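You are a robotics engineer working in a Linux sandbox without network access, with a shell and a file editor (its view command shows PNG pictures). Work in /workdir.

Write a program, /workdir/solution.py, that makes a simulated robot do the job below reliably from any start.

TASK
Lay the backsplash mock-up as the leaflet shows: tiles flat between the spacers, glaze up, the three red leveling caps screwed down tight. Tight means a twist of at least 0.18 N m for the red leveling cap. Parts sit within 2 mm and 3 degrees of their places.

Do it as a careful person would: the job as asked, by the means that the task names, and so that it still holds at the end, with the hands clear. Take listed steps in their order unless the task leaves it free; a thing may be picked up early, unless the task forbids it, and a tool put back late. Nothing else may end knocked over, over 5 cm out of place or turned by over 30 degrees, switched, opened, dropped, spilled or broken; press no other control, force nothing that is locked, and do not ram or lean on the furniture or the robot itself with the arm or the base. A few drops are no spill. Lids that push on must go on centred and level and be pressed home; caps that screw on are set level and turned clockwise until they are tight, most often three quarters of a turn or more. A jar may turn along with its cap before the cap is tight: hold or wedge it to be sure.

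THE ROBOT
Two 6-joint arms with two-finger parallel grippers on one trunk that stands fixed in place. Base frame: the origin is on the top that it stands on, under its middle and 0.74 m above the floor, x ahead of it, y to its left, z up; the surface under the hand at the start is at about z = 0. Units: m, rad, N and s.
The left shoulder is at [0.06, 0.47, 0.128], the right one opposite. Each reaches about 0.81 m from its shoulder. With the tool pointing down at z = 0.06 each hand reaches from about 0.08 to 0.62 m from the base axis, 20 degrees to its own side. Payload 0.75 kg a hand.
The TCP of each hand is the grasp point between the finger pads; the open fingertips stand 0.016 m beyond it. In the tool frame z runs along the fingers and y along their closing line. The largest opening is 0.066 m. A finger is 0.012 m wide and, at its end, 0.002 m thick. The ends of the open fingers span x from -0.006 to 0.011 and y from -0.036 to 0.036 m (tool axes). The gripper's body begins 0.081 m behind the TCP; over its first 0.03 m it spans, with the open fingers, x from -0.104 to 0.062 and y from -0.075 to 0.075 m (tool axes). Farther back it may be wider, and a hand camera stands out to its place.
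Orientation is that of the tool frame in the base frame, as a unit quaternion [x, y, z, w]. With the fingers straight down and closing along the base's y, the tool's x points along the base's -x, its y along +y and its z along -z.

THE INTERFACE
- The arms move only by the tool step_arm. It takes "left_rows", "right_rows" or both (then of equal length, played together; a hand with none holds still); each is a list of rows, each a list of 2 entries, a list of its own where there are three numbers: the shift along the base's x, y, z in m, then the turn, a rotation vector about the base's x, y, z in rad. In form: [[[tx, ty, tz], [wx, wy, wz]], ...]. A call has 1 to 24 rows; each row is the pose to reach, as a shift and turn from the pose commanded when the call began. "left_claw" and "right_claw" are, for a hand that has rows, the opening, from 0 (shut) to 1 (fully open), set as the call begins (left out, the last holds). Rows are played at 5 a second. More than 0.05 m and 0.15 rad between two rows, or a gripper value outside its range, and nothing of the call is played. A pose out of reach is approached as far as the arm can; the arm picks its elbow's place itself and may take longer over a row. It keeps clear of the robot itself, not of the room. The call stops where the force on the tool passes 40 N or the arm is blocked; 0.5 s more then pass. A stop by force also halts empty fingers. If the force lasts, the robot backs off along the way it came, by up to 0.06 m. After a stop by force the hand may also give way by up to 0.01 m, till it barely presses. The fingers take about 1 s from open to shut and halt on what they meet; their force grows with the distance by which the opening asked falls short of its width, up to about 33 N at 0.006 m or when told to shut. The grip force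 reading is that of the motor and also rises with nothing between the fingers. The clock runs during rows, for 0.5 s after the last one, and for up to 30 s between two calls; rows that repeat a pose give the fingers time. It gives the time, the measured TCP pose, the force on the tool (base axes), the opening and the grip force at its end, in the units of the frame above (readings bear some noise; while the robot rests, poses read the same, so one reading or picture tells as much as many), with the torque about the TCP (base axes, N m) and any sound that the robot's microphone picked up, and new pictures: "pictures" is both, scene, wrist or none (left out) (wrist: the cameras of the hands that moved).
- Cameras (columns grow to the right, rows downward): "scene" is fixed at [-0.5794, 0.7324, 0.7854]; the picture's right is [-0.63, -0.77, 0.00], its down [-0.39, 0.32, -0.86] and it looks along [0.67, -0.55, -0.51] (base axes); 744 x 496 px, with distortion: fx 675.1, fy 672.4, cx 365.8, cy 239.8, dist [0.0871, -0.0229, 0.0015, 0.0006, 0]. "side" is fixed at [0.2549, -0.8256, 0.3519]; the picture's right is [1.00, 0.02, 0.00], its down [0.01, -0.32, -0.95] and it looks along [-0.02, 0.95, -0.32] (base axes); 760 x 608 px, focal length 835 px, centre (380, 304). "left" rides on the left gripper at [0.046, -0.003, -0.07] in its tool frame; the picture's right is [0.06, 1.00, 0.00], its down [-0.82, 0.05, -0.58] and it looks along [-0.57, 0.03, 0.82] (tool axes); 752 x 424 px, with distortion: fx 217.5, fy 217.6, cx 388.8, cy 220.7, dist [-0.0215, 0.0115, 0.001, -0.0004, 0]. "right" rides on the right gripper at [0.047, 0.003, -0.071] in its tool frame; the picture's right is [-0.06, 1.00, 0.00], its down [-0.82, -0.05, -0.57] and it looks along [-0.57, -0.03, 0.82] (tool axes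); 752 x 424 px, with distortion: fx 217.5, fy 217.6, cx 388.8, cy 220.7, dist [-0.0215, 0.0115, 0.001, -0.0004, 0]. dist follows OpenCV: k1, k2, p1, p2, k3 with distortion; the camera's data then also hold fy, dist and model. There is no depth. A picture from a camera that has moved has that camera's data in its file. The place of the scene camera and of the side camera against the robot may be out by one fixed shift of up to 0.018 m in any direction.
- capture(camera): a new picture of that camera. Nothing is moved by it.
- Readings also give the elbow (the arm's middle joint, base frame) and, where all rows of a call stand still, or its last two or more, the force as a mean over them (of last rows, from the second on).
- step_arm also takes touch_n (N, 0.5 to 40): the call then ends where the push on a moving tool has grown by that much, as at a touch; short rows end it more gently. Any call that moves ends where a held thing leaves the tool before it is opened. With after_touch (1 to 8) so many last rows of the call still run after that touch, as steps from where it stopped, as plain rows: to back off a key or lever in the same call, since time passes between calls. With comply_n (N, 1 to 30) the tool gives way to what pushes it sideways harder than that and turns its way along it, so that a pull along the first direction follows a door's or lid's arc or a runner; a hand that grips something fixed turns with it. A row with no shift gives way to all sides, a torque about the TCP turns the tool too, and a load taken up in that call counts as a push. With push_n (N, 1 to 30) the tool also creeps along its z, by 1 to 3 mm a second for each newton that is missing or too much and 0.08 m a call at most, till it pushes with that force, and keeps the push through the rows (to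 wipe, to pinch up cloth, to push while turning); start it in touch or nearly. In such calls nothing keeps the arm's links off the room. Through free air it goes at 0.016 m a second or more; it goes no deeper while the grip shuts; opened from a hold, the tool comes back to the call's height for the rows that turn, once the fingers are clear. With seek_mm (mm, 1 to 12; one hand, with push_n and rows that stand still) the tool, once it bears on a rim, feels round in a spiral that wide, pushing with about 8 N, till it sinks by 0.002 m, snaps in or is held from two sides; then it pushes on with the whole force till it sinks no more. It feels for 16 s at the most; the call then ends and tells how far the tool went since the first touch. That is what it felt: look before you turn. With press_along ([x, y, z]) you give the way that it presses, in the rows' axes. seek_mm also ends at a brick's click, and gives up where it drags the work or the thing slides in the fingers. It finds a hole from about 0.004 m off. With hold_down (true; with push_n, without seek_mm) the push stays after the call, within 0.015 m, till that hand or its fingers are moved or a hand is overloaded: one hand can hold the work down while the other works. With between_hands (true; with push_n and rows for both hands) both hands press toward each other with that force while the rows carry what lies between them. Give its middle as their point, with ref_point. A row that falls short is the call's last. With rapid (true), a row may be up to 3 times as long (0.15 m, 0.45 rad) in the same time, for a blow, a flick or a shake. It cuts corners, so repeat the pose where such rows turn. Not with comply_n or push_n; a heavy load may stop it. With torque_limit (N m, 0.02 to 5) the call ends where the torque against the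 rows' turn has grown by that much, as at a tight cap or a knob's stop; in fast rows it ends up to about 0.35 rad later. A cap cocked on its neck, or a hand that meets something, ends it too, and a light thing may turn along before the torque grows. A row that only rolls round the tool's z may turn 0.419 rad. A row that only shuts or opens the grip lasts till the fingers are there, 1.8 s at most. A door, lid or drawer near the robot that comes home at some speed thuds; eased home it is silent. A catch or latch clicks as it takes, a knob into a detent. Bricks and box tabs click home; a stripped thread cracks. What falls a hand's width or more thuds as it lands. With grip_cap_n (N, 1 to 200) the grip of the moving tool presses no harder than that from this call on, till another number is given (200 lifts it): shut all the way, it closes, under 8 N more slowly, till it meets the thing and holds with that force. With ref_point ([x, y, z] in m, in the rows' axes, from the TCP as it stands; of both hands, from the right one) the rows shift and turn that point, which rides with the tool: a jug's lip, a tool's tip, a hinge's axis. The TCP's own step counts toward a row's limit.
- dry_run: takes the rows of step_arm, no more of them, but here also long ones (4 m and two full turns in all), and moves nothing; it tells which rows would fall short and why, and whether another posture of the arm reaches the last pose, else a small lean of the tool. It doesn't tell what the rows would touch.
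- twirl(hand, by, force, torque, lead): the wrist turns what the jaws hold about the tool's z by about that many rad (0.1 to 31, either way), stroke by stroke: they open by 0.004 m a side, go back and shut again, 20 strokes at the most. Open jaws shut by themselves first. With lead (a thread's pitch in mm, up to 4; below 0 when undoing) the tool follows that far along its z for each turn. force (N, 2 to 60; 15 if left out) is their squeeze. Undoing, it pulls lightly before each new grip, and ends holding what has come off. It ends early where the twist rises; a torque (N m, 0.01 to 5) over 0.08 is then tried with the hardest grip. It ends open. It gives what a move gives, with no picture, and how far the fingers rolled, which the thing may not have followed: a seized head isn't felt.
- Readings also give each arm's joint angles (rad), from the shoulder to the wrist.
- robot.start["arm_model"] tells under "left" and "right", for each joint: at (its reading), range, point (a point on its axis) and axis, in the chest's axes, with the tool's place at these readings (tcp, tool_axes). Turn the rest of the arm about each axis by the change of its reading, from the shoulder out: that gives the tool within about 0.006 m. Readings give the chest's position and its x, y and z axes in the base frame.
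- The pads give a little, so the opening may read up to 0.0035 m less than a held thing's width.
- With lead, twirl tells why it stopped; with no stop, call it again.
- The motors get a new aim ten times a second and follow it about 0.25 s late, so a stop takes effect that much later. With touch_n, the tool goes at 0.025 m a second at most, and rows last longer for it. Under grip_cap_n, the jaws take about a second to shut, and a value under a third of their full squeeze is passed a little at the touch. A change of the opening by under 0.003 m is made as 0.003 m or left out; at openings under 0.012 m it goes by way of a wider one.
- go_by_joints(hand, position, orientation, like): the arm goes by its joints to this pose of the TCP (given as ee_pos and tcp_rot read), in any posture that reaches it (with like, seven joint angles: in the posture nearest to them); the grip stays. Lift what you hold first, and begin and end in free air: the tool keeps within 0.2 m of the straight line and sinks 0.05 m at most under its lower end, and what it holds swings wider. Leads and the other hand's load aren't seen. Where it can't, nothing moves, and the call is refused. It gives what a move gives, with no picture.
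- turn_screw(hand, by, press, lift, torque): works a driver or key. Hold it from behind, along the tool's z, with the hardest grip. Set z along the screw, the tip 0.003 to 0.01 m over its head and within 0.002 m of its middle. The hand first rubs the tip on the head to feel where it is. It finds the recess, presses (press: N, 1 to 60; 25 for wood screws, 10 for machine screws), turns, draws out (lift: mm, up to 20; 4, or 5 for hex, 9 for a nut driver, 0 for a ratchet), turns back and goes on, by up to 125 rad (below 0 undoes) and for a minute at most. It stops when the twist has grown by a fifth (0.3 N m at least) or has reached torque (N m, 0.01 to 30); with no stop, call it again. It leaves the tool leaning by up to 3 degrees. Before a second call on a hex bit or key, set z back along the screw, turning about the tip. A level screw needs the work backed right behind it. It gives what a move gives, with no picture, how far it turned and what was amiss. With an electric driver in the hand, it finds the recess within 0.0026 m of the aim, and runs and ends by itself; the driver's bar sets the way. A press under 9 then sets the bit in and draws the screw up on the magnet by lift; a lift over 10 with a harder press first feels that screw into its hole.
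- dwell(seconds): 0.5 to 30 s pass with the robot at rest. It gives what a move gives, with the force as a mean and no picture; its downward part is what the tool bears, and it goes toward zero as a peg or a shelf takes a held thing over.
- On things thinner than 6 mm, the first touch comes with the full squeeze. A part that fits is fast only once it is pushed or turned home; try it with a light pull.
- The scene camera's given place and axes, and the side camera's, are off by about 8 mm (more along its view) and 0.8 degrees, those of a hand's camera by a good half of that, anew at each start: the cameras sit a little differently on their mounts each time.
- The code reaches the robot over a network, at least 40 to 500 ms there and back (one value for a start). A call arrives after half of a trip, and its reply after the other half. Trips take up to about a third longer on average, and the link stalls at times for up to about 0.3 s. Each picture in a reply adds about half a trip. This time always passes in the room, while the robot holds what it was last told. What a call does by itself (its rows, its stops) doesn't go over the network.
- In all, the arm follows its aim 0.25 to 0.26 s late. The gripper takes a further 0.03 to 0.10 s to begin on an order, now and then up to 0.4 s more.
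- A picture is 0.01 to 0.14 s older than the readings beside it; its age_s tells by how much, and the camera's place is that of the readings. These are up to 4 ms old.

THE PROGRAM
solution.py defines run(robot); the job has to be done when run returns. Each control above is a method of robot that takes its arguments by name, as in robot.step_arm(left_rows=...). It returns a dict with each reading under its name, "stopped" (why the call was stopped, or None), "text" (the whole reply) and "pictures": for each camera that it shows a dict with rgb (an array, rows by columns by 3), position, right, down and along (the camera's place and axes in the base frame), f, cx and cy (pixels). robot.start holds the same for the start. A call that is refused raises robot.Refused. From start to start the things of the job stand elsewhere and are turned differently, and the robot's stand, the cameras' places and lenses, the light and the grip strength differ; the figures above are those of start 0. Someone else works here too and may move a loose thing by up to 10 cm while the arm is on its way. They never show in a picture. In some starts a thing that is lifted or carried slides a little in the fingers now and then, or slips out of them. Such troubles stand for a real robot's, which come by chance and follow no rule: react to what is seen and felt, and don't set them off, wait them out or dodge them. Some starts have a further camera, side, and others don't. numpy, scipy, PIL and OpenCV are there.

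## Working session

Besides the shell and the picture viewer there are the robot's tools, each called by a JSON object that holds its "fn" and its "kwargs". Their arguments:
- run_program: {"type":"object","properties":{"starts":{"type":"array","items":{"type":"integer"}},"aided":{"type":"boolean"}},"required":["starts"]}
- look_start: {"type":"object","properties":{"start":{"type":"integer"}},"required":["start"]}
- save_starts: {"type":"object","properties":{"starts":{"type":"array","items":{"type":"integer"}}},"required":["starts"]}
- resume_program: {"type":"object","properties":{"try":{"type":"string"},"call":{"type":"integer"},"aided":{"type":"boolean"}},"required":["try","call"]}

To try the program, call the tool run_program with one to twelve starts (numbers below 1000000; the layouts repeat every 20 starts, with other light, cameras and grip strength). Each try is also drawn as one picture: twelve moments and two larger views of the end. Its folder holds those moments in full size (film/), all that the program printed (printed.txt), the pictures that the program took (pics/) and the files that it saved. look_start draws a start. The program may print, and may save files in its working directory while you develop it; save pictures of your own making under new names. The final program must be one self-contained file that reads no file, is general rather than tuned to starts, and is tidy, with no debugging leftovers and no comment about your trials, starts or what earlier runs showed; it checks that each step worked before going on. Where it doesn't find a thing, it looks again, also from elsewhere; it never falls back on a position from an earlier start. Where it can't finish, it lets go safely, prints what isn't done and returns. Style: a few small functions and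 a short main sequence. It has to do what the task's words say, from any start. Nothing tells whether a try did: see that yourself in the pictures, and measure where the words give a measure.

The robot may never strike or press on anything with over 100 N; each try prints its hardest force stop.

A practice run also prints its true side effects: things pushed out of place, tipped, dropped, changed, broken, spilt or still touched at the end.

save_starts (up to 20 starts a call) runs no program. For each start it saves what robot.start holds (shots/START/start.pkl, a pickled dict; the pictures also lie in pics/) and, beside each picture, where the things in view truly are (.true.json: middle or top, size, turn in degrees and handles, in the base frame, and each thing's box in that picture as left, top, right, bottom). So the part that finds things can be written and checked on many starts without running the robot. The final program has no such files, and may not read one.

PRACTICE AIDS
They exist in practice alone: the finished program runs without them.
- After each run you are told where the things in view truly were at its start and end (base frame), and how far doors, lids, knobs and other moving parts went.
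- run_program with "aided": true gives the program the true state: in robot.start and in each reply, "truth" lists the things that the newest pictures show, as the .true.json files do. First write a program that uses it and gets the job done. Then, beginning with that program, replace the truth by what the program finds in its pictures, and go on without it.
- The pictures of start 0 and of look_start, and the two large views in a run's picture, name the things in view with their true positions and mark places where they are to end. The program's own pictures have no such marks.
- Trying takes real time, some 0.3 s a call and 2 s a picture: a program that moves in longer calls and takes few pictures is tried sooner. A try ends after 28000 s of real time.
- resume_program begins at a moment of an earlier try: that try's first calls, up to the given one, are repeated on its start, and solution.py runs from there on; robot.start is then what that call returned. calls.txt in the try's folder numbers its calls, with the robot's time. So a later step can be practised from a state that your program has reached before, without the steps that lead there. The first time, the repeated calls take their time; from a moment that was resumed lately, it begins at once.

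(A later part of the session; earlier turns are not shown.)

```bash
cd /workdir && cat dev/p2.py
```

```text
# ---------------------------------------------------------------- the hands

DOWN = np.diag([-1.0, 1, -1, 1])
SLACK = np.array([2.5, 15, 7, 2, 2.5, 2.5]) / 1000
WEIGHT = np.array([1, 1, 0.6, 70, 70, 80])
FULL_OPENING = 66.0
EASY_STRETCH, FULL_STRETCH = 575, 600


class Trouble(Exception):
    """A step that did not work."""


def above(frame, height):
    return flat(z=height) @ frame


def levelled(frame):
    return flat(*frame[:3, 3], yaw_of(frame))


def gap(target, frame):
    """Shift and turn, in the base's axes, from a frame to a target."""
    return np.r_[(target - frame)[:3, 3], turn_of(target @ inv(frame))]


def solve(matrix, vector):
    return np.linalg.lstsq(matrix, vector, rcond=None)[0]


def camera_of(picture):
    axes = Rotation.from_matrix(np.array([picture[axis] for axis in ("right", "down", "along")]).T)
    return pose(axes.as_rotvec(), np.array(picture["position"]) * 1000)


class Hand:
    """One arm: its readings, what its camera has shown of their errors, and its moves."""

    def __init__(self, robot, side):
        self.robot, self.side = robot, side
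        self.update(robot.start)
        self.model = robot.start["arm_model"][side]
        self.shoulder = np.array(self.model["point"][0][:2]) * 1000
        self.lean, self.drop, self.lag = np.zeros(3), 0.0, np.zeros(6)
        self.mount = self.nominal_mount = inv(self.reading) @ camera_of(robot.start["pictures"][side])
        self.aim = self.reading[:3, :3]
        self.board = self.load = None

    def update(self, state):
        self.state = state
        self.reading = pose(Rotation.from_quat(self.read("tcp_rot")).as_rotvec(), self.read("ee_pos") * 1000)

    def read(self, name):
        return np.array(self.state[f"{self.side}_{name}"])

    @property
    def opening(self):
        return float(self.read("opening")) * 1000

    @property
    def twist(self):
        """The torque with which the wrist turns clockwise, in N m."""
        return -self.read("moment") @ self.reading[:3, 2]

    @property
    def pose(self):
        """The reading, corrected for the lean and the height error seen so far."""
        frame = self.reading.copy()
        frame[:3, :3] = self.leaning(frame) @ frame[:3, :3]
        return above(frame, -self.drop)

    def leaning(self, frame):
        return pose(moved(flat(yaw=self.bearing(frame)), self.lean))[:3, :3]

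    def carried(self):
        return [(self.load.kind, self.pose @ self.load.hold)] if self.load else []

    def bearing(self, frame):
        return np.arctan2(*(frame[:2, 3] - self.shoulder)[::-1])

    def roll(self, frame):
        """The wrist's roll for a tool pose: 0 with the camera toward the shoulder."""
        return wrap(yaw_of(frame @ DOWN) - self.bearing(frame))

    def stretch(self, frame):
        """How far the wrist is from the shoulder at a tool pose."""
        wrist = frame[:3, 3] - 200 * self.leaning(frame).T @ frame[:3, 2]
        return norm(wrist - (*self.shoulder, 128 - self.drop))

    def jacobian(self):
        frame, columns = np.eye(4), []
        for axis, point, zero, angle in zip(*(self.model[key] for key in ("axis", "point", "at")), self.read("joint angles")):
            if any(axis):
                point = np.array(point) * 1000
                columns.append((frame[:3, :3] @ axis, moved(frame, point)))
                frame = frame @ pose(np.multiply(axis, angle - zero), point) @ pose(shift=-point)
        tcp = moved(frame, np.array(self.model["tcp"]) * 1000)
        return np.array([np.r_[np.cross(axis, tcp - point), axis] for axis, point in columns]).T

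    def play(self, rows, opening=None, **options):
        """Play rows of shift and turn, and keep track of how far friction holds each joint back."""
        rows, before, first = np.array(rows, float), self.reading, self.jacobian()
        orders = {f"{self.side}_rows": [[list(row[:3] / 1000), list(row[3:])] for row in rows]}
        if opening is not None:
            orders[f"{self.side}_claw"] = opening / FULL_OPENING
        self.update(self.robot.step_arm(**orders, **options))
        last, stopped = self.jacobian(), self.state["stopped"]
        if norm(rows[-1] * WEIGHT) > 45:
            for share, step in zip(np.linspace(0, 1, len(rows)), np.diff(rows, axis=0, prepend=0)):
                self.lag = np.clip(self.lag + solve(first + share * (last - first), step), -SLACK, SLACK)
        else:
            missed = np.r_[rows[-1, :3] - gap(self.reading, before)[:3], gap(pose(rows[-1, 3:]) @ before, self.reading)[3:]]
            self.lag = np.clip(solve(last, first @ self.lag + missed), -SLACK, SLACK)
        self.aim = pose(rows[-1, 3:])[:3, :3] @ self.aim
        if stopped:
            self.aim, self.lag = self.reading[:3, :3], np.zeros(6)
        return stopped

    def travel(self, target, pace=40, **options):
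        """Go straight to a pose, rolling the wrist the way that its range allows."""
        start = self.pose
        spin = self.roll(target) - self.roll(start) + wrap(self.bearing(target) - self.bearing(start))
        shift, tilt = (target - start)[:3, 3], turn_of(target @ inv(flat(yaw=spin) @ start))
        count = int(1.25 * max(norm(shift) / pace, (abs(spin) + norm(tilt)) / 0.145)) + 1
        share = np.linspace(0, 1, count + 1)
        share -= np.sin(2 * np.pi * share) / (8 * np.pi)
        turns = [pose(tilt * part) @ flat(yaw=spin * part) for part in share]
        for first in range(0, count, 18):
            rows = [np.r_[shift * (share[i] - share[first]), turn_of(turns[i] @ turns[first].T)]
                    for i in range(first + 1, min(first + 18, count) + 1)]
            if self.play(rows, **options):
                raise Trouble(f"the {self.side} arm was stopped: {self.state['stopped']}")

    def nudge(self, step, pace=8):
        """Make a small step, taking up each joint's slack in the way that it has to turn."""
        jacobian = self.jacobian()
        joints = solve(jacobian, step)
        needed = abs(joints) * norm(jacobian * np.array([1, 1, 1, 50, 50, 50])[:, None], axis=0) > 0.4
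        slack = jacobian @ ((np.sign(joints) * SLACK - self.lag) * needed)
        count = int(max(norm(step[:3]) / pace, norm(step[3:]) / 0.06)) + 1
        return self.play([slack + step * min(1, (i + 1) / count) for i in range(count + 1)])

    def settle(self, target, within=1.0, tries=6):
        """Nudge the tool till it is at a pose or is blocked; tells the miss that is left, in mm."""
        step = np.zeros(6)
        for attempt in range(tries + 1):
            last, step = step, gap(target, self.pose)
            error = step * WEIGHT
            miss = max(norm(error[:2]), abs(error[2]), norm(error[3:]))
            blocked = attempt > 1 and miss > within + 2 and step[:3] @ last[:3] > 0.7 * last[:3] @ last[:3]
            if miss < within * (1 + 0.1 * attempt) or attempt == tries or blocked or self.nudge(step):
                return miss

    def reach(self, target, within=2.0, pace=40):
        """Go to a pose in free air, or as near to it as the arm's length allows."""
        while self.stretch(target) > FULL_STRETCH - 5:
            target = flat(*moved(flat(yaw=self.bearing(target)), (-1, 0, 0))) @ target
        if norm(gap(target, self.pose) / (1, 1, 1, 0.005, 0.005, 0.005)) > 30:
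            self.travel(target, pace)
        return self.settle(target, within)

    def rise(self, z):
        """Lift the tool straight up to a height, if it is lower."""
        if self.pose[2, 3] < z - 5:
            self.nudge(np.r_[0, 0, z - self.pose[2, 3], 0, 0, 0], pace=14)

    def renew_aim(self):
        """Command the pose that is read, so that the commanded axis of the tool is known exactly."""
        self.aim = self.reading[:3, :3]
        self.update(self.robot.go_by_joints(hand=self.side, position=list(self.read("ee_pos")),
                                            orientation=list(self.read("tcp_rot")), like=list(self.read("joint angles"))))

    def spin(self, angle, pace, lead=0, **options):
        """Roll the wrist alone, clockwise as seen from above, sinking by a thread's lead."""
        calls = int(abs(angle) / pace / 22) + 1
        parts = np.linspace(0, angle / calls, int(abs(angle) / calls / pace) + 2)[1:]
        return any(self.play([np.r_[0, 0, -lead * part / (2 * np.pi), self.aim[:, 2] * part] for part in parts], **options)
                   for _ in range(calls))

    def jaws(self, opening, **options):
        self.play(np.zeros((3, 6)), opening, **options)

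    def look(self):
        self.play(np.zeros((1, 6)), pictures="wrist")
        view = View(self.state["pictures"][self.side], self.pose @ self.mount)
        view.hide_fingers(self.mount, self.opening)
        return view

    def calibrate(self):
        """Find how the camera sits on the hand, from the fingers at two openings."""
        shots = []
        for opening in (30, FULL_OPENING):
            self.play(np.zeros((5, 6)), opening, pictures="wrist")
            shots.insert(0, (View(self.state["pictures"][self.side]), self.opening))
        result = fit_mount(shots, self.nominal_mount)
        if result.share > 0.8:
            self.mount = result.frame
        return result.share > 0.8

    def note_board(self, view, board):
        """Take over the board's pose, and correct the hand's lean and height, since the board lies level."""
        seen = inv(view.camera) @ board
        self.lean += moved(flat(yaw=-self.bearing(self.reading)), np.cross(board[:3, 2], (0, 0, 1)))
        self.drop += (self.pose @ self.mount @ seen)[2, 3] - BED_Z
        view.camera = self.pose @ self.mount
        self.board = levelled(view.camera @ seen)

    def park(self):
        self.rise(140)
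        self.travel(flat(280, np.sign(self.shoulder[1]) * 295, 230) @ DOWN, 48)
```

```bash
cd /workdir && cat dev/p3.py
```

```text
# ---------------------------------------------------------------- choosing grips and places

Load = namedtuple("Load", "kind hold origin")
CARRY_Z = 88


def grip_on(kind):
    """The tool's pose in a part's frame. Long tiles are held off their middle, clear of the straps."""
    along, depth = (0, 16) if kind is CAP else (3.7, 7) if kind is HALF else (-22, 7)
    return flat(along, 0, TIP - depth) @ DOWN


def turns_of(kind):
    """The turns that leave a part looking the same."""
    count = 12 if kind is CAP else 4 if kind is HALF else 2
    return [flat(yaw=2 * np.pi * i / count) for i in range(count)]


def top_points(kind, frame, step=4):
    points = grid(*(np.linspace(-size / 2, size / 2, size // step + 1) for size in (kind.length, kind.width)), [0])
    return moved(frame, points[norm(points, axis=1) < 14] if kind is CAP else points)


def obstacles(board, laid, others=()):
    """Points on the tops of the straps, of the laid parts and of other things, in the base frame."""
    straps = [(x + dx, y, STRAP_TOP) for x, y in STRAPS for dx in (-4.5, 0, 4.5)]
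    parts = [(kind, board @ frame) for kind, frame in laid] + list(others)
    return np.vstack([moved(board, straps)] + [top_points(kind, frame) for kind, frame in parts])


def clearance(tool, opening, points):
    """How far the fingers stay from those of the points that are above their tips."""
    x, y, z = moved(inv(tool), points).T
    up = TIP - z
    beside = np.maximum(-1 - 0.38 * up - x, x - 8.5 - 0.2 * up)
    outside = abs(y) - opening / 2 - 2.5 - 0.45 * up
    return np.min(np.maximum(beside, outside)[up > -0.5], initial=99)


def awkwardness(hand, tool, opening=FULL_OPENING, points=np.zeros((0, 3))):
    """A cost for a tool pose; from 100 on the hand cannot use it."""
    stretch, roll = hand.stretch(above(tool, 25)), abs(hand.roll(tool))
    room = clearance(tool, opening, points)
    housing = moved(tool, [(-104, 75, -90), (-104, -75, -90)])[:, 0].max()
    return (100 * (stretch > FULL_STRETCH) + 100 * (roll > 160 * DEG) + 100 * (room < 1)
            + max(0, stretch - 500) / 5 + roll + 3 * np.clip(8 - room, 0, 8) + np.clip(housing - 470, 0, 80) / 3)


def best_turn(hand, kind, frame, opening=FULL_OPENING, points=np.zeros((0, 3))):
    """The turn of a part that suits the hand best, and its cost."""
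    costs = [awkwardness(hand, frame @ turn @ grip_on(kind), opening, points) for turn in turns_of(kind)]
    return turns_of(kind)[int(np.argmin(costs))], min(costs)


def resting_height(kind, spot, laid):
    """The height at which a part lies level and steady at a spot of the field, or None."""
    points = moved(spot, grid(*(np.arange(-size / 2 - 3, size / 2 + 3.1, 1.5) for size in (kind.length, kind.width)), [0]))
    supports = [(box, RIM) for box in SPACERS + TRIM] + [((x, y, 10, 7), 99) for x, y in STRAPS]
    supports += [((*frame[:2, 3], other.length / 2, other.width / 2), frame[2, 3]) for other, frame in laid]
    heights = np.max([height * (abs(points[:, :2] - box[:2]) <= box[2:]).all(1) for box, height in supports], 0)
    local = moved(inv(spot), points)[:, :2]
    under = (abs(local) < (kind.length / 2 - 3, kind.width / 2 - 3)).all(1)
    if kind is CAP:
        under = norm(local, axis=1) < 16
    bearing = local[under & (heights == heights.max())].astype(np.float32)
    steady = len(bearing) > 2 and cv2.pointPolygonTest(cv2.convexHull(bearing), (0, 0), True) > 8
    return heights.max() if steady and heights.max() <= WHITE.height else None


def relay_spot(hands, kind, laid):
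    """A place on the board, in its frame, where one hand can leave a part for the other."""
    points = [obstacles(hand.board, laid) for hand in hands]
    spots = [flat(x, y, 10 + kind.height, yaw) for x, y, yaw in grid(range(-96, 97, 8), range(-64, 65, 8), (0, np.pi / 2))]
    spots.sort(key=lambda spot: max(hand.stretch(hand.board @ spot @ DOWN) for hand in hands))
    for spot in spots[:500]:
        height = resting_height(kind, spot, laid)
        if height is not None:
            spot[2, 3] = height + kind.height
            if all(best_turn(hand, kind, hand.board @ spot, FULL_OPENING + 6, tops)[1] < 100 for hand, tops in zip(hands, points)):
                return spot
    raise Trouble(f"there is no place to pass the {kind.name} from hand to hand")


# ---------------------------------------------------------------- finding things

def has_colour(view, kind, frame):
    """Whether the face of a part at this pose has the part's colour."""
    points = top_points(kind, frame @ np.diag([0.8, 0.8, 1, 1]))
    colours, free = view.sample(view.pixels(moved(inv(view.camera), points))[None])
    if free.mean() < 0.5:
        return False
    red, green, blue = colours[free > 0].T
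    if kind is CAP:
        return np.mean(red > 1.4 * green) > 0.5
    if kind is WHITE:
        return np.mean(green > 1.15 * red) < 0.15 and np.percentile(blue, 75) > np.median(view.rgb[view.free > 0][:, 2]) + 10
    return np.mean(green > 1.15 * red) > 0.3


def parts_in(view, kind, around, heights, known):
    """The parts of a kind that a picture shows, apart from the known ones."""
    found = []
    for z in heights:
        rough = search_caps(view, around, z + kind.height) if kind is CAP else search_tiles(view, kind, around, z + kind.height)
        for guess in rough[:8]:
            if len(distinct(known + found + [guess], 12)) > len(distinct(known + found, 12)):
                result = fit_part(view, kind, guess, spread(1.5, 3, 4, 6))
                if result.share > 0.8 and result.hits > 30 and has_colour(view, kind, result.frame):
                    found.append(result.frame)
    return distinct(found)


def find_board(hand, laid):
    """Look for the board from above it, from one place after another."""
    hand.rise(140)
    side = np.sign(hand.shoulder[1])
    for x, y, z, yaw in ((260, 20, 230, 0), (310, 50, 220, 0), (200, 0, 240, 0), (300, 90, 230, -1.3)):
        hand.travel(flat(x, side * y, z, side * yaw) @ DOWN, 48)
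        if hand.mount is hand.nominal_mount and not hand.calibrate():
            continue
        view = hand.look()
        rough = search_board(view, (320, 0))
        fits = [fit_board(view, guess, laid, hand.carried(), spread(4, 3, 8, 12))
                for guess in (rough, rough @ flat(0, 2 * OUTLINE[1], 0, np.pi))]
        worse, best = sorted(fits, key=lambda result: result.hits)
        if best.share > 0.55 and best.hits > max(250, 1.08 * worse.hits):
            return hand.note_board(view, best.frame)
    raise Trouble("the board is not to be seen")


def find_part(hands, kind, laid, board_first):
    """Look for a loose part: the hand that found it, its pose, and the things seen near it."""
    home, away = hands if kind.length > HALF.length else hands[::-1]
    carrier = [(home, x, y) for x, y in ((280, 295), (350, 260), (210, 330), (300, 400))]
    board = [(hand, 270, 60) for hand in (home, away)]
    for hand, x, y in (board + carrier if board_first else carrier + board) + [(away, 280, 280)]:
        make_way(hands, hand)
        around = (x + 50, y * np.sign(hand.shoulder[1]))
        hand.rise(140)
        hand.travel(flat(x, around[1], 230) @ DOWN, 48)
        view = hand.look()
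        known = [hand.board @ frame for _, frame in laid]
        heights = (BED_Z + 6, 10) if y < 100 else (14, BED_Z + 6)
        found = parts_in(view, kind, around, heights[:1], known) or parts_in(view, kind, around, heights[1:], known)
        found = [frame for frame in found if best_turn(hand, kind, frame)[1] < 100]
        if y < 100 and board_first:
            found = [frame for frame in found if abs(frame[1, 3]) < 220]
        if found:
            frame = min(found, key=lambda frame: abs(frame[1, 3]))
            others = [(other, near) for other in (HALF, CAP) if kind in (HALF, CAP)
                      for near in parts_in(view, other, around, heights[:1], known + [frame])]
            return hand, frame, others + [(kind, near) for near in found if near is not frame]
    raise Trouble(f"no loose {kind.name} is to be seen")


def make_way(hands, worker):
    for hand in hands:
        if hand is not worker and abs(hand.pose[1, 3]) < 280:
            hand.park()


def check_hold(hand, view):
    """Measure how the part sits in the fingers."""
    kind, hold, origin = hand.load
    if not (20 if kind is CAP else 44) < hand.opening < (31 if kind is CAP else 51):
        raise Trouble(f"the {kind.name} is not in the fingers")
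    result = fit_part(view, kind, hand.pose @ hold, np.array([2 * DEG, 3 * DEG, 1.5 * DEG, 2, 0.7, 1.5]), lifted=True)
    if result.share < 0.4:
        raise Trouble(f"the {kind.name} has slipped in the fingers")
    hand.load = Load(kind, inv(hand.pose) @ result.frame, origin)
    say('hold', six(inv(hand.load.hold @ grip_on(kind))), hand.opening)


def check_board(hand, view, laid, others):
    """Measure the board's pose again; tells whether it still is about where it was."""
    for doubt in (spread(1.5, 1.5, 4, 4), spread(2, 3, 10, 5)):
        result = fit_board(view, hand.board, laid, others, doubt)
        if result.share > 0.5 and result.hits > 80:
            hand.note_board(view, result.frame)
            return True
    return False


# ---------------------------------------------------------------- handling parts

def pick(hand, kind, frame, laid, others=()):
    """Take a part off its place and lift it."""
    turn, cost = best_turn(hand, kind, frame, FULL_OPENING, obstacles(hand.board, laid, others))
    say('pick', hand.side, kind.name, cost)
    if cost >= 100:
        raise Trouble(f"the fingers have no room at the {kind.name}")
    frame = frame @ turn
    for height, doubt in ((70, spread(2, 2, 6, 4)), (22, spread(1.5, 1.5, 2, 2))):
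        hand.reach(frame @ flat(z=height) @ grip_on(kind), 2 if height < 50 else 4)
        if kind is CAP and height > 50:
            hand.renew_aim()
        view = hand.look()
        result = fit_part(view, kind, frame, doubt)
        if result.share < 0.6:
            raise Trouble(f"the {kind.name} is not where it was seen")
        frame = result.frame
    hand.settle(frame @ flat(z=10) @ grip_on(kind), 2)
    miss = hand.settle(frame @ grip_on(kind))
    say('miss', miss, gap(frame @ grip_on(kind), hand.pose)[:3])
    if miss > 3:
        raise Trouble(f"the fingers do not get down beside the {kind.name}")
    hold = inv(hand.pose) @ frame
    hold[1, 3] = 0
    hand.load = Load(kind, hold, frame)
    hand.jaws(0)
    hand.rise(hand.pose[2, 3] + 14)
    check_hold(hand, hand.look())
    hand.rise(CARRY_Z + kind.height + grip_on(kind)[2, 3])


def tool_for(hand, place):
    """The tool pose that puts the held part at a place given in the board's frame."""
    return hand.board @ place @ inv(hand.load.hold)


def held_place(hand):
    """Where the held part is, in the board's frame."""
    return inv(hand.board) @ hand.pose @ hand.load.hold


def hover(hand, place, low, laid):
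    """Bring the held part over a place and down till its bottom is so low over the bed, looking twice."""
    for bottom in (CARRY_Z - BED_Z, low):
        raised = above(place, bottom + hand.load.kind.height - place[2, 3])
        hand.reach(tool_for(hand, raised), 2 if bottom == low else 4, 30)
        view = hand.look()
        check_hold(hand, view)
        if not check_board(hand, view, laid, hand.carried()):
            raise Trouble("the board is not where it was")


def lower(hand, place, within=1.0, tries=6):
    """Bring the held part to a place, which has to be free."""
    miss = hand.settle(tool_for(hand, place), within, tries)
    say('lower', miss, six(held_place(hand)))
    if miss > 4:
        raise Trouble(f"the {hand.load.kind.name} does not get down to its place")


def release(hand, lift=35):
    hand.jaws(min(FULL_OPENING, hand.opening + 8))
    hand.load = None
    hand.rise(hand.pose[2, 3] + lift)


def pass_on(hands, giver, laid):
    """Leave the held part on the board and take it up with the other hand."""
    kind, taker = giver.load.kind, hands[giver is hands[0]]
    spot = relay_spot(hands, kind, laid)
    say('relay', six(spot))
    place = spot @ best_turn(giver, kind, giver.board @ spot, FULL_OPENING, obstacles(giver.board, laid))[0]
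    hover(giver, place, spot[2, 3] - kind.height + 12, laid)
    lower(giver, above(place, 2), 1.3)
    release(giver)
    giver.jaws(FULL_OPENING)
    giver.park()
    turn = best_turn(taker, kind, taker.board @ spot, FULL_OPENING, obstacles(taker.board, laid))[0]
    taker.reach(above(taker.board @ spot @ turn @ grip_on(kind), 75), 4)
    check_board(taker, taker.look(), laid, [(kind, taker.board @ spot)])
    pick(taker, kind, taker.board @ spot, laid)
    return taker


def misfit(hand, kind, slot, laid):
    """Look how a part lies against its slot: a pose in the slot's frame."""
    view = hand.look()
    if not check_board(hand, view, laid, [(kind, hand.board @ slot)]):
        raise Trouble("the board is not where it was")
    doubt = spread(1, 1, 1, 4) if kind is CAP else spread(4, 1.5, 1.5, 2)
    best = max((fit_part(view, kind, hand.board @ above(slot, up), doubt) for up in (0, 4)), key=lambda result: result.hits)
    truth_on_board(view, kind.name[-4:])
    if best.share < 0.5:
        raise Trouble(f"the {kind.name} is not at its place")
    say('misfit', six(inv(hand.board @ slot) @ best.frame))
    return inv(hand.board @ slot) @ best.frame


# ---------------------------------------------------------------- laying tiles

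def landing(kind, slot):
    """Where a tile is let go: off its slot to the open sides, so that it can be drawn home against the spacers."""
    x, y = slot[:2, 3]
    off = (3 * np.sign(x), 3 * np.sign(y)) if kind is WHITE else (7 * np.sign(x), -2.5) if kind is HALF else (0, 0)
    return flat(*off, RIM + (2 if y > 0 else 3.5)) @ slot


def thread_between_straps(hand, place, laid):
    """The accent tile barely fits between its straps: lower it askew beside one, straighten it and slide it in."""
    askew = flat(5, -2.1, 0, 6 * DEG) @ place
    hover(hand, askew, STRAP_TOP + 7, laid)
    lower(hand, above(askew, STRAP_TOP + 4), 0.9)
    lower(hand, above(askew, 26), 1.5, 2)
    for straighter in (flat(4.5, -0.7, 26, 2 * DEG), flat(4.5, 0.4, 26, -0.6 * DEG)):
        hand.nudge(gap(tool_for(hand, straighter @ place), hand.pose))
        say('thread', six(held_place(hand)))
    for attempt in range(3):
        slide = np.r_[hand.board[:3, :3] @ ((0.3, 0, 18) - held_place(hand)[:3, 3] * (1, 0, 1)), 0, 0, 0]
        hand.nudge(slide, pace=4)
        say('slid', six(held_place(hand)))
        if held_place(hand)[0, 3] < 2.3 or attempt == 2:
            return
        hand.nudge(np.r_[0.7 * hand.board[:3, 1], 0, 0, -0.4 * DEG] - slide)
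        say('back', six(held_place(hand)))


def draw_home(hand, kind, slot, turn, error):
    """Press the shut fingertips on a tile that lies off its slot, and drag it in, one way after the other."""
    off = error[:2, 3] + 25 * error[2, :2]
    skew = wrap(yaw_of(error), np.pi / 2) * (kind.length - kind.width)
    end = np.sign(skew * off[1]) * (abs(skew) > 1.5)
    off[1] += end * skew
    way = -np.sign(off) * (abs(off) > 0.6)
    spot = way * ((4, 3) if kind is HALF else (12, 2)) + off
    if end:
        spot[0] = 28 * end
    press = hand.board @ flat(*spot, RIM) @ slot @ turn @ flat(3.7, 0, TIP) @ DOWN
    hand.jaws(0)
    hand.settle(above(press, 10), 2.5)
    hand.settle(above(press, 1), 1.5, 2)
    hand.play(np.zeros((6, 6)), push_n=3)
    for axis in ((0, 1) if kind is WHITE and not end else (1, 0)):
        if way[axis]:
            unguided = kind is ACCENT and axis == 0 and end
            far = abs(off[axis]) + (5 if unguided else 11)
            stations = np.r_[np.linspace(0, far, 8)[1:], far, far, far - 3, far - 6]
            hand.play([np.r_[hand.board[:3, axis] * way[axis] * length, 0, 0, 0] for length in stations], push_n=3)
            say('dragged', moved(inv(hand.board @ slot), moved(hand.pose, (3.7, 0, TIP))), 'from', spot)
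    hand.rise(hand.pose[2, 3] + 30)


def is_seated(kind, error):
    highest = error[2, 3] + abs(error[2, :2]) @ (kind.length / 2, kind.width / 2)
    return highest < 3.2 and abs(error[:2, 3]).max() < 1.6


def lay_tile(hand, slot, laid):
    kind = hand.load.kind
    place = landing(kind, slot)
    turn = best_turn(hand, kind, hand.board @ place, 56, obstacles(hand.board, []))[0]
    if kind is ACCENT:
        thread_between_straps(hand, slot @ turn, laid)
    else:
        hover(hand, place @ turn, STRAP_TOP + 6 if slot[1, 3] <= 0 else 20, laid)
        lower(hand, above(place @ turn, 8), 1.5)
        lower(hand, place @ turn)
    error = flat(*(inv(slot) @ held_place(hand))[:2, 3])
    release(hand, 22)
    for attempt in range(6):
        if attempt or kind is not ACCENT:
            draw_home(hand, kind, slot, turn, error)
        hand.jaws(FULL_OPENING)
        hand.reach(above(hand.board @ slot @ turn @ grip_on(kind), 45), 5)
        error = misfit(hand, kind, slot, laid)
        if is_seated(kind, error):
            return
    raise Trouble(f"the {kind.name} does not settle between its spacers")


# ---------------------------------------------------------------- screwing caps on

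STROKE = 150 * DEG
LEAD = 3.0
THREAD_START = 9.0
TIGHT = 0.33


def tighten(hand):
    """Twist the cap on in small steps; tells the highest steady twist that it bore."""
    highest = 0
    for _ in range(24):
        hand.spin(np.clip((TIGHT + 0.04 - hand.twist) / 5, 0.015, 0.06), 0.04)
        highest = max(highest, hand.twist)
        say('twist %.2f' % hand.twist, hand.opening, 'roll %.1f' % (hand.roll(hand.pose) / DEG))
        if highest >= TIGHT:
            break
    return highest


def screw_cap(hand, slot, laid):
    """Set the cap on its strap and turn it down, stroke by stroke, till it is tight on the tiles."""
    place = slot @ flat(yaw=STROKE - hand.roll(hand.board @ slot @ grip_on(CAP)))
    hover(hand, place, STRAP_TOP + 8, laid)
    lower(hand, above(place, STRAP_TOP + 3 - WHITE.height), 0.9)
    hand.nudge(gap(tool_for(hand, above(place, THREAD_START + 1)), hand.pose))
    height, twist, resists = THREAD_START, 0, False
    for _ in range(12):
        if resists and height < 2.5:
            twist = max(twist, tighten(hand))
        else:
            push = {"push_n": 3} if height > THREAD_START - 1 else {}
            resists = hand.spin(2 * STROKE, 0.25 if height > 4 else 0.12, LEAD, torque_limit=0.22, **push)
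        say('turned', six(inv(hand.board @ slot) @ hand.pose @ inv(grip_on(CAP))), 'twist %.2f' % hand.twist, hand.opening)
        hand.jaws(FULL_OPENING)
        hand.load = None
        if twist >= TIGHT:
            break
        hand.spin(hand.roll(hand.pose) - STROKE, 0.4)
        height = misfit(hand, CAP, slot, laid)[2, 3]
        hand.settle(hand.board @ above(place, height) @ grip_on(CAP))
        hand.jaws(0)
    hand.rise(hand.pose[2, 3] + 40)
    if twist < TIGHT - 0.08 or misfit(hand, CAP, slot, laid)[2, 3] > 2.5:
        raise Trouble("the leveling cap does not get tight")


# ---------------------------------------------------------------- the job

STEPS = [[(WHITE, flat(x, 51, 10)) for x in (-51, 51)],
         [(ACCENT, flat(0, 0, 10))],
         [(HALF, flat(x, 0, 10)) for x in (-76.5, 76.5)],
         [(WHITE, flat(x, -51, 10)) for x in (-51, 51)],
         [(CAP, flat(x, y, 10 + CAP.height)) for x, y in STRAPS]]


def effort(hand, kind, slot):
    """How far a hand has to stretch to bring a part to a slot."""
    return hand.stretch(above(hand.board @ slot @ DOWN, 20))


def put_back(hand):
    """Return a held part to where it was taken, and get the hand clear."""
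    if hand.load and hand.opening > 10:
        origin = hand.load.origin @ inv(hand.load.hold)
        hand.rise(CARRY_Z + hand.load.kind.height + 10)
        hand.reach(above(origin, 70), 4, 30)
        hand.settle(above(origin, 10), 2)
        hand.settle(above(origin, 1), 1.5, 3)
        release(hand)
    hand.load = None
    hand.rise(110)
    hand.jaws(FULL_OPENING)


def install(hands, kind, slot, laid):
    """Fetch a part and fit it at its slot; tells whether that worked."""
    for attempt in range(2):
        try:
            hand, frame, others = find_part(hands, kind, laid, attempt > 0)
            pick(hand, kind, frame, laid, others)
            if effort(hand, kind, slot) > max(EASY_STRETCH, min(effort(each, kind, slot) for each in hands) + 8):
                hand = pass_on(hands, hand, laid)
            (screw_cap if kind is CAP else lay_tile)(hand, slot, laid)
            laid.append((kind, slot))
            return True
        except Trouble as trouble:
            say("TROUBLE", trouble)
            for hand in hands:
                put_back(hand)
    return False


def run(robot):
    hands, laid = [Hand(robot, "left"), Hand(robot, "right")], []
    for hand in hands[::-1]:
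        make_way(hands, hand)
        find_board(hand, laid)
    for step in STEPS:
        source = hands[step[0][0].length <= HALF.length]
        for kind, slot in sorted(step, key=lambda item: -effort(source, *item)):
            say('=====', kind.name, slot[:2, 3], np.array([effort(hand, kind, slot) for hand in hands]))
            if not install(hands, kind, slot, laid):
                print("not done")
                return
    for hand in hands:
        hand.park()
```

```bash
cd /workdir && cat dev/dbg.py dev/res.py dev/k.sh dev/slots.py dev/slotpic.py dev/lg.py; ls; ls runs 2>/dev/null | tail -5
```

```text
# ======== dev logging (not part of the final file)
import pickle, os, time
np.set_printoptions(suppress=True, linewidth=200, precision=1, floatmode='fixed')
os.makedirs('dbg', exist_ok=True)
_N = [0]; _LOG = []; _T = [0]
_F = open('say.txt', 'w')
def say(*a): print('[%.0f]' % _T[0], *a, flush=True, file=_F)
def six(T): return np.r_[T[:3, 3], np.degrees(turn_of(T @ flat(yaw=-yaw_of(T))))[:2], np.degrees(yaw_of(T))]
_look, _update, _fb, _fp = Hand.look, Hand.update, fit_board, fit_part
def _u(self, state):
    _T[0] = state['t']; _update(self, state)
    if state.get('stopped'): say('STOP', self.side, state['stopped'])
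    t = state.get('text', '')
    for w in ('thud', 'click', 'crack', 'sound', 'heard'):
        if w in t: say('SOUND', t[max(0, t.find(w) - 60):t.find(w) + 80].replace('\n', ' | ')); break
Hand.update = _u
_M = open('moves.txt', 'w'); _play = Hand.play; _MV = []
def _p(self, rows, opening=None, **o):
    b = self.reading; j = self.read('joint angles'); lag = self.lag.copy(); r = _play(self, rows, opening, **o); last = np.array(rows[-1], float); g = gap(self.reading, b)
    k = np.array([1, 1, 1, 57.3, 57.3, 57.3])
    _MV.append(dict(call=self.robot.calls, side=self.side, rows=np.array(rows), o=o, before=b, after=self.reading, j0=j, j1=self.read('joint angles'), lag0=lag, lag1=self.lag.copy(), f=self.read('contact_force'), m=self.read('moment'), text=self.state['text'] if o else ''))
    print('[%.0f] c%d' % (_T[0], self.robot.calls), self.side[0], 'n%d' % len(rows), 'cmd', last * k, 'got', g * k, 'lag', np.round(self.lag / SLACK, 1), 'F', self.read('contact_force'), 'st%.0f' % self.stretch(self.reading), opening or '', o or '', r or '', file=_M, flush=True)
    return r
Hand.play = _p
class _Cap:
    def __init__(s, robot): s.r = robot; s.last = None; s.calls = 0
    def __getattr__(s, k):
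        a = getattr(s.r, k)
        if not callable(a): return a
        def f(*x, **y):
            s.calls += 1; s.last = a(*x, **y); return s.last
        return f
def _l(self):
    v = _look(self); _N[0] += 1; v.n = _N[0]; r = self.robot.last; p = dict(self.state['pictures'][self.side])
    v.im = cv2.resize((v.rgb[:, :, ::-1] * (0.7 + 0.3 * v.free[..., None])).clip(0, 255).astype(np.uint8), None, fx=1.5, fy=1.5, interpolation=cv2.INTER_CUBIC)
    cv2.imwrite('dbg/%03d.jpg' % v.n, v.im); p['rgb'] = cv2.imencode('.png', p['rgb'])[1]
    v.truth = self.state.get('truth')
    v.log = dict(n=v.n, side=self.side, pic=p, reading=self.reading, pose=self.pose, mount=self.mount, opening=self.opening, truth=v.truth, fits=[], call=self.robot.calls, t=_T[0]); _LOG.append(v.log)
    return v
Hand.look = _l
def _draw(v, T, e, col):
    for u in v.pixels(moved(inv(v.camera) @ T, e[:, :3])):
        cv2.circle(v.im, tuple(np.round(((u + .5) * 1.5 - .5) * 16).astype(int)), 12, col, -1, cv2.LINE_AA, 4)
    cv2.imwrite('dbg/%03d.jpg' % v.n, v.im)
def fit_board(view, guess, laid, others, doubt):
    r = _fb(view, guess, laid, others, doubt); view.log['fits'].append(('board', view.camera, guess, [(k.name, f) for k, f in laid], [(k.name, f) for k, f in others], doubt, tuple(r)))
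    _draw(view, r.frame, board_edges(moved(inv(r.frame), view.camera[:3, 3])), (0, 0, 255))
    say(' #%d c%d board' % (view.n, view.log['call']), six(r.frame), 'd', six(inv(guess) @ r.frame), 'h%d %.2f' % (r.hits, r.share)); return r
def fit_part(view, kind, guess, doubt, others=(), lifted=False):
    r = _fp(view, kind, guess, doubt, others, lifted); view.log['fits'].append((kind.name, view.camera, guess, [(k.name, f) for k, f in others], doubt, lifted, tuple(r)))
    if r.share > .5 or len(view.log['fits']) < 2:
        _draw(view, r.frame, part_edges(kind, moved(inv(r.frame), view.camera[:3, 3]), lifted), (255, 0, 0) if kind is not CAP else (255, 255, 0))
        say(' #%d c%d' % (view.n, view.log['call']), kind.name, six(r.frame), 'd', six(inv(guess) @ r.frame), 'h%d %.2f' % (r.hits, r.share))
    return r
def truth_on_board(view, only=''):
    if not view.truth: return
    th = view.truth['things'] if isinstance(view.truth, dict) else view.truth
    b = [t for t in th if 'backer' in t['name']]
    if not b: return
    B = flat(*np.array(b[0]["centre"][:2]) * 1000, 30, b[0]['yaw'] * DEG) @ flat(0, 4.75)
    for t in th:
        if 'tile' in t['name'][-4:] or 'cap' in t['name']:
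            p = moved(inv(B), np.array(t['centre']) * 1000)
            if abs(p[0]) < 140 and abs(p[1]) < 110 and only in t['name']: say('   truth', t['name'], p, wrap((t['yaw'] - b[0]['yaw']) * DEG) / DEG // .1 / 10, t.get('tilt'), t.get('foot_top_z'), 'board', b[0]['centre'], b[0]['yaw'])
_inst = install; _SNAP = {}
def install(hands, kind, slot, laid):
    r = hands[0].robot
    _SNAP[r.calls] = dict(laid=[(k.name, f) for k, f in laid], hands=[{k: v for k, v in h.__dict__.items() if k not in ('robot', 'state', 'load')} for h in hands])
    pickle.dump(_SNAP, open('snap.pkl', 'wb')); say('SNAP', r.calls)
    return _inst(hands, kind, slot, laid)
_run = run
def run(robot):
    t0 = time.time()
    try: _run(_Cap(robot))
    finally:
        pickle.dump(_LOG, open('log.pkl', 'wb')); pickle.dump(_MV, open('moves.pkl', 'wb')); say('real', round(time.time() - t0), 'cpu', round(time.process_time()))

# ======== dev resume helper
def rebuild(robot, run_dir, call):
    log = [e for e in pickle.load(open('/workdir/runs/%s/log.pkl' % run_dir, 'rb')) if e['call'] <= call]
    n = int(run_dir.split('start')[1]) % 20
    now = robot.start
    robot.start = pickle.load(open('/workdir/shots/%d/start.pkl' % n, 'rb'))
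    hands = [Hand(robot, 'left'), Hand(robot, 'right')]
    robot.calls = call
    for h in hands:
        mine = [e for e in log if e['side'] == h.side]; e = mine[-1]
        h.mount = e['mount']; h.update(now); h.aim = h.reading[:3, :3]
        h.lean = moved(flat(yaw=-h.bearing(e['reading'])), turn_of(e['pose'] @ inv(e['reading']))); h.drop = (e['reading'] - e['pose'])[2, 3]
        b = [f for e in mine for f in e['fits'] if f[0] == 'board' and f[-1][2] > .55][-1]
        h.board = levelled(b[-1][0]); h.board[2, 3] = BED_Z
    return hands
#!/bin/sh
# key lines of a run
grep -v ' #\| hold \|SNAP\|  truth\| miss ' /workdir/runs/$1/say.txt | sed 's/\([0-9]\.[0-9][0-9]\)[0-9]*/\1/g' | cut -c1-130
exec(open('/workdir/dev/lg.py').read())
import glob,os
def truth_list(e):
    th=things(e); b=[t for t in th if 'backer' in t['name']]
    if not b: return []
    B=flat(*np.array(b[0]["centre"][:2])*1000,30,b[0]['yaw']*DEG)@flat(0,4.75)
    return [(t['name'],moved(inv(B),np.array(t['centre'])*1000),t.get('tilt'),t.get('yaw',0)-b[0]['yaw']) for t in th]
def slot_cases(first):
    for r in sorted(glob.glob('/workdir/runs/*')):
        run=os.path.basename(r)
        if int(run[:3])<first or not os.path.exists(r+'/log.pkl'): continue
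        for n,e in load(run).items():
            F=[f for f in e['fits'] if f[0]!='board' and f[0]!=CAP.name and f[4][0]>3*DEG]; B=[f for f in e['fits'] if f[0]=='board']
            if not F or not B or not e['truth']: continue
            v=view_of(e); v.camera=B[-1][1]; seen=inv(v.camera)@B[-1][-1][0]
            kind=KINDS[F[0][0]]; slot=min((s for st in STEPS for k,s in st if k is kind),key=lambda s:norm((inv(F[0][1])@F[0][2]-seen@s)[:3,3]))
            T=[t for t in truth_list(e) if kind.name.split()[-2] in t[0] and norm(t[1][:2]-slot[:2,3])<15]
            if not T: continue
            v.camera=inv(seen)
            yield run,n,v,kind,slot,T[0],[(KINDS[k],f) for k,f in B[-1][3]],F
exec(open('/workdir/dev/slots.py').read())
ims=[]; tot=0
for run,n,v,kind,slot,T,laid,F in slot_cases(19):
    best=max(F,key=lambda f:f[-1][1]); err=inv(F[0][2])@best[-1][0]; ok=is_seated(kind,err); true=T[1][2]<5.6; tot+=1
    if ok!=true:
        print(run[4:],n,kind.name[:7],'true',T[1]-slot[:3,3]+(0,0,5),T[2],'meas',six(err),'%.2f'%best[-1][2])
        if len(ims)<6 and (not ims or run!=lastrun or n>lastn+6):
            lastrun,lastn=run,n; eye=v.camera[:3,3]
            ims.append(zoom(v,slot[:3,3],[(moved(slot,part_edges(kind,moved(inv(slot),eye))[::4,:3]),(0,200,0)),(moved(slot@err,part_edges(kind,moved(inv(slot),eye))[::4,:3]),(0,0,255))],half=80,sc=3))
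print(tot)
while len(ims)<6: ims.append(ims[0]*0)
cv2.imwrite('/tmp/m.png',np.vstack([np.hstack(ims[:3]),np.hstack(ims[3:])]))
import sys,pickle,importlib.util,cv2,numpy as np
src=open('/workdir/dev/p1.py').read()+open('/workdir/dev/p2.py').read()+open('/workdir/dev/p3.py').read()
exec(compile(src,'sol','exec'))
sys.path.insert(0,'/workdir/dev')
from mont import mont
np.set_printoptions(suppress=True, linewidth=200, precision=1, floatmode='fixed')
def say(*a): pass
def six(T): return np.r_[T[:3, 3], np.degrees(turn_of(T @ flat(yaw=-yaw_of(T))))[:2], np.degrees(yaw_of(T))]
KINDS={k.name:k for k in (WHITE,ACCENT,HALF,CAP)}
def load(run): return {e['n']:e for e in pickle.load(open('/workdir/runs/%s/log.pkl'%run,'rb'))}
def view_of(e):
    p=dict(e['pic']);p['rgb']=cv2.imdecode(p['rgb'],1);v=View(p,e['pose']@e['mount']);v.hide_fingers(e['mount'],e['opening']);v.raw=p['rgb'];return v
def zoom(v,centre,items=(),half=45,sc=7):
    c=v.pixels(moved(inv(v.camera),centre)).round().astype(int)
    im=cv2.copyMakeBorder(v.raw[:,:,::-1],200,200,200,200,0)[c[1]-half+200:c[1]+half+200,c[0]-half+200:c[0]+half+200]
    im=cv2.resize(im,None,fx=sc,fy=sc,interpolation=cv2.INTER_CUBIC)
    for pts,col in items:
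        for u in v.pixels(moved(inv(v.camera),pts)):
            cv2.circle(im,tuple(np.round(((u-c+half+.5)*sc-.5)*16).astype(int)),20,col,-1,cv2.LINE_AA,4)
    return im
def circle(T,r,z,n=40):
    a=np.arange(n)*2*np.pi/n;return moved(T,np.c_[r*np.cos(a),r*np.sin(a),z+0*a])
def things(e):
    t=e['truth'];return t['things'] if isinstance(t,dict) else t
build.sh
dev
pics
runs
shots
solution.py
start0
tab.py
tab.txt
019_start17
019_start19
019_start3
019_start5
019_start8
```

```bash
cd /workdir && python dev/slotpic.py
```

```text
start3 16 white t true [-0.8  0.5  0.0] 0 meas [ 1.4 -1.4  2.9 -0.8 -2.1  0.4] 0.71
start3 17 white t true [-0.6  1.5  0.0] 0 meas [ 1.5  1.9  5.1  1.5 -3.6 -0.9] 0.71
start3 18 white t true [-0.8  0.5  0.0] 0 meas [ 1.3 -1.4  2.6 -0.4 -1.7  0.4] 0.72
start3 19 white t true [-0.6  1.5  0.0] 0 meas [ 1.5  2.1  5.0  1.0 -3.7 -0.9] 0.68
start3 20 white t true [-0.8  0.5  0.0] 0 meas [ 1.4 -1.4  2.8 -0.3 -1.9  0.4] 0.72
start8 67 green h true [1.1 1.1 0.0] 0 meas [-0.3  0.7  3.2 -0.2  4.4  0.2] 0.93
start8 68 green h true [1.1 1.1 0.0] 0 meas [-0.4  0.5  3.2  0.3  4.3  0.3] 0.95
start8 69 green h true [1.1 1.1 0.0] 0 meas [-0.4  0.5  3.8 -0.6  5.4 -0.0] 0.90
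103
```

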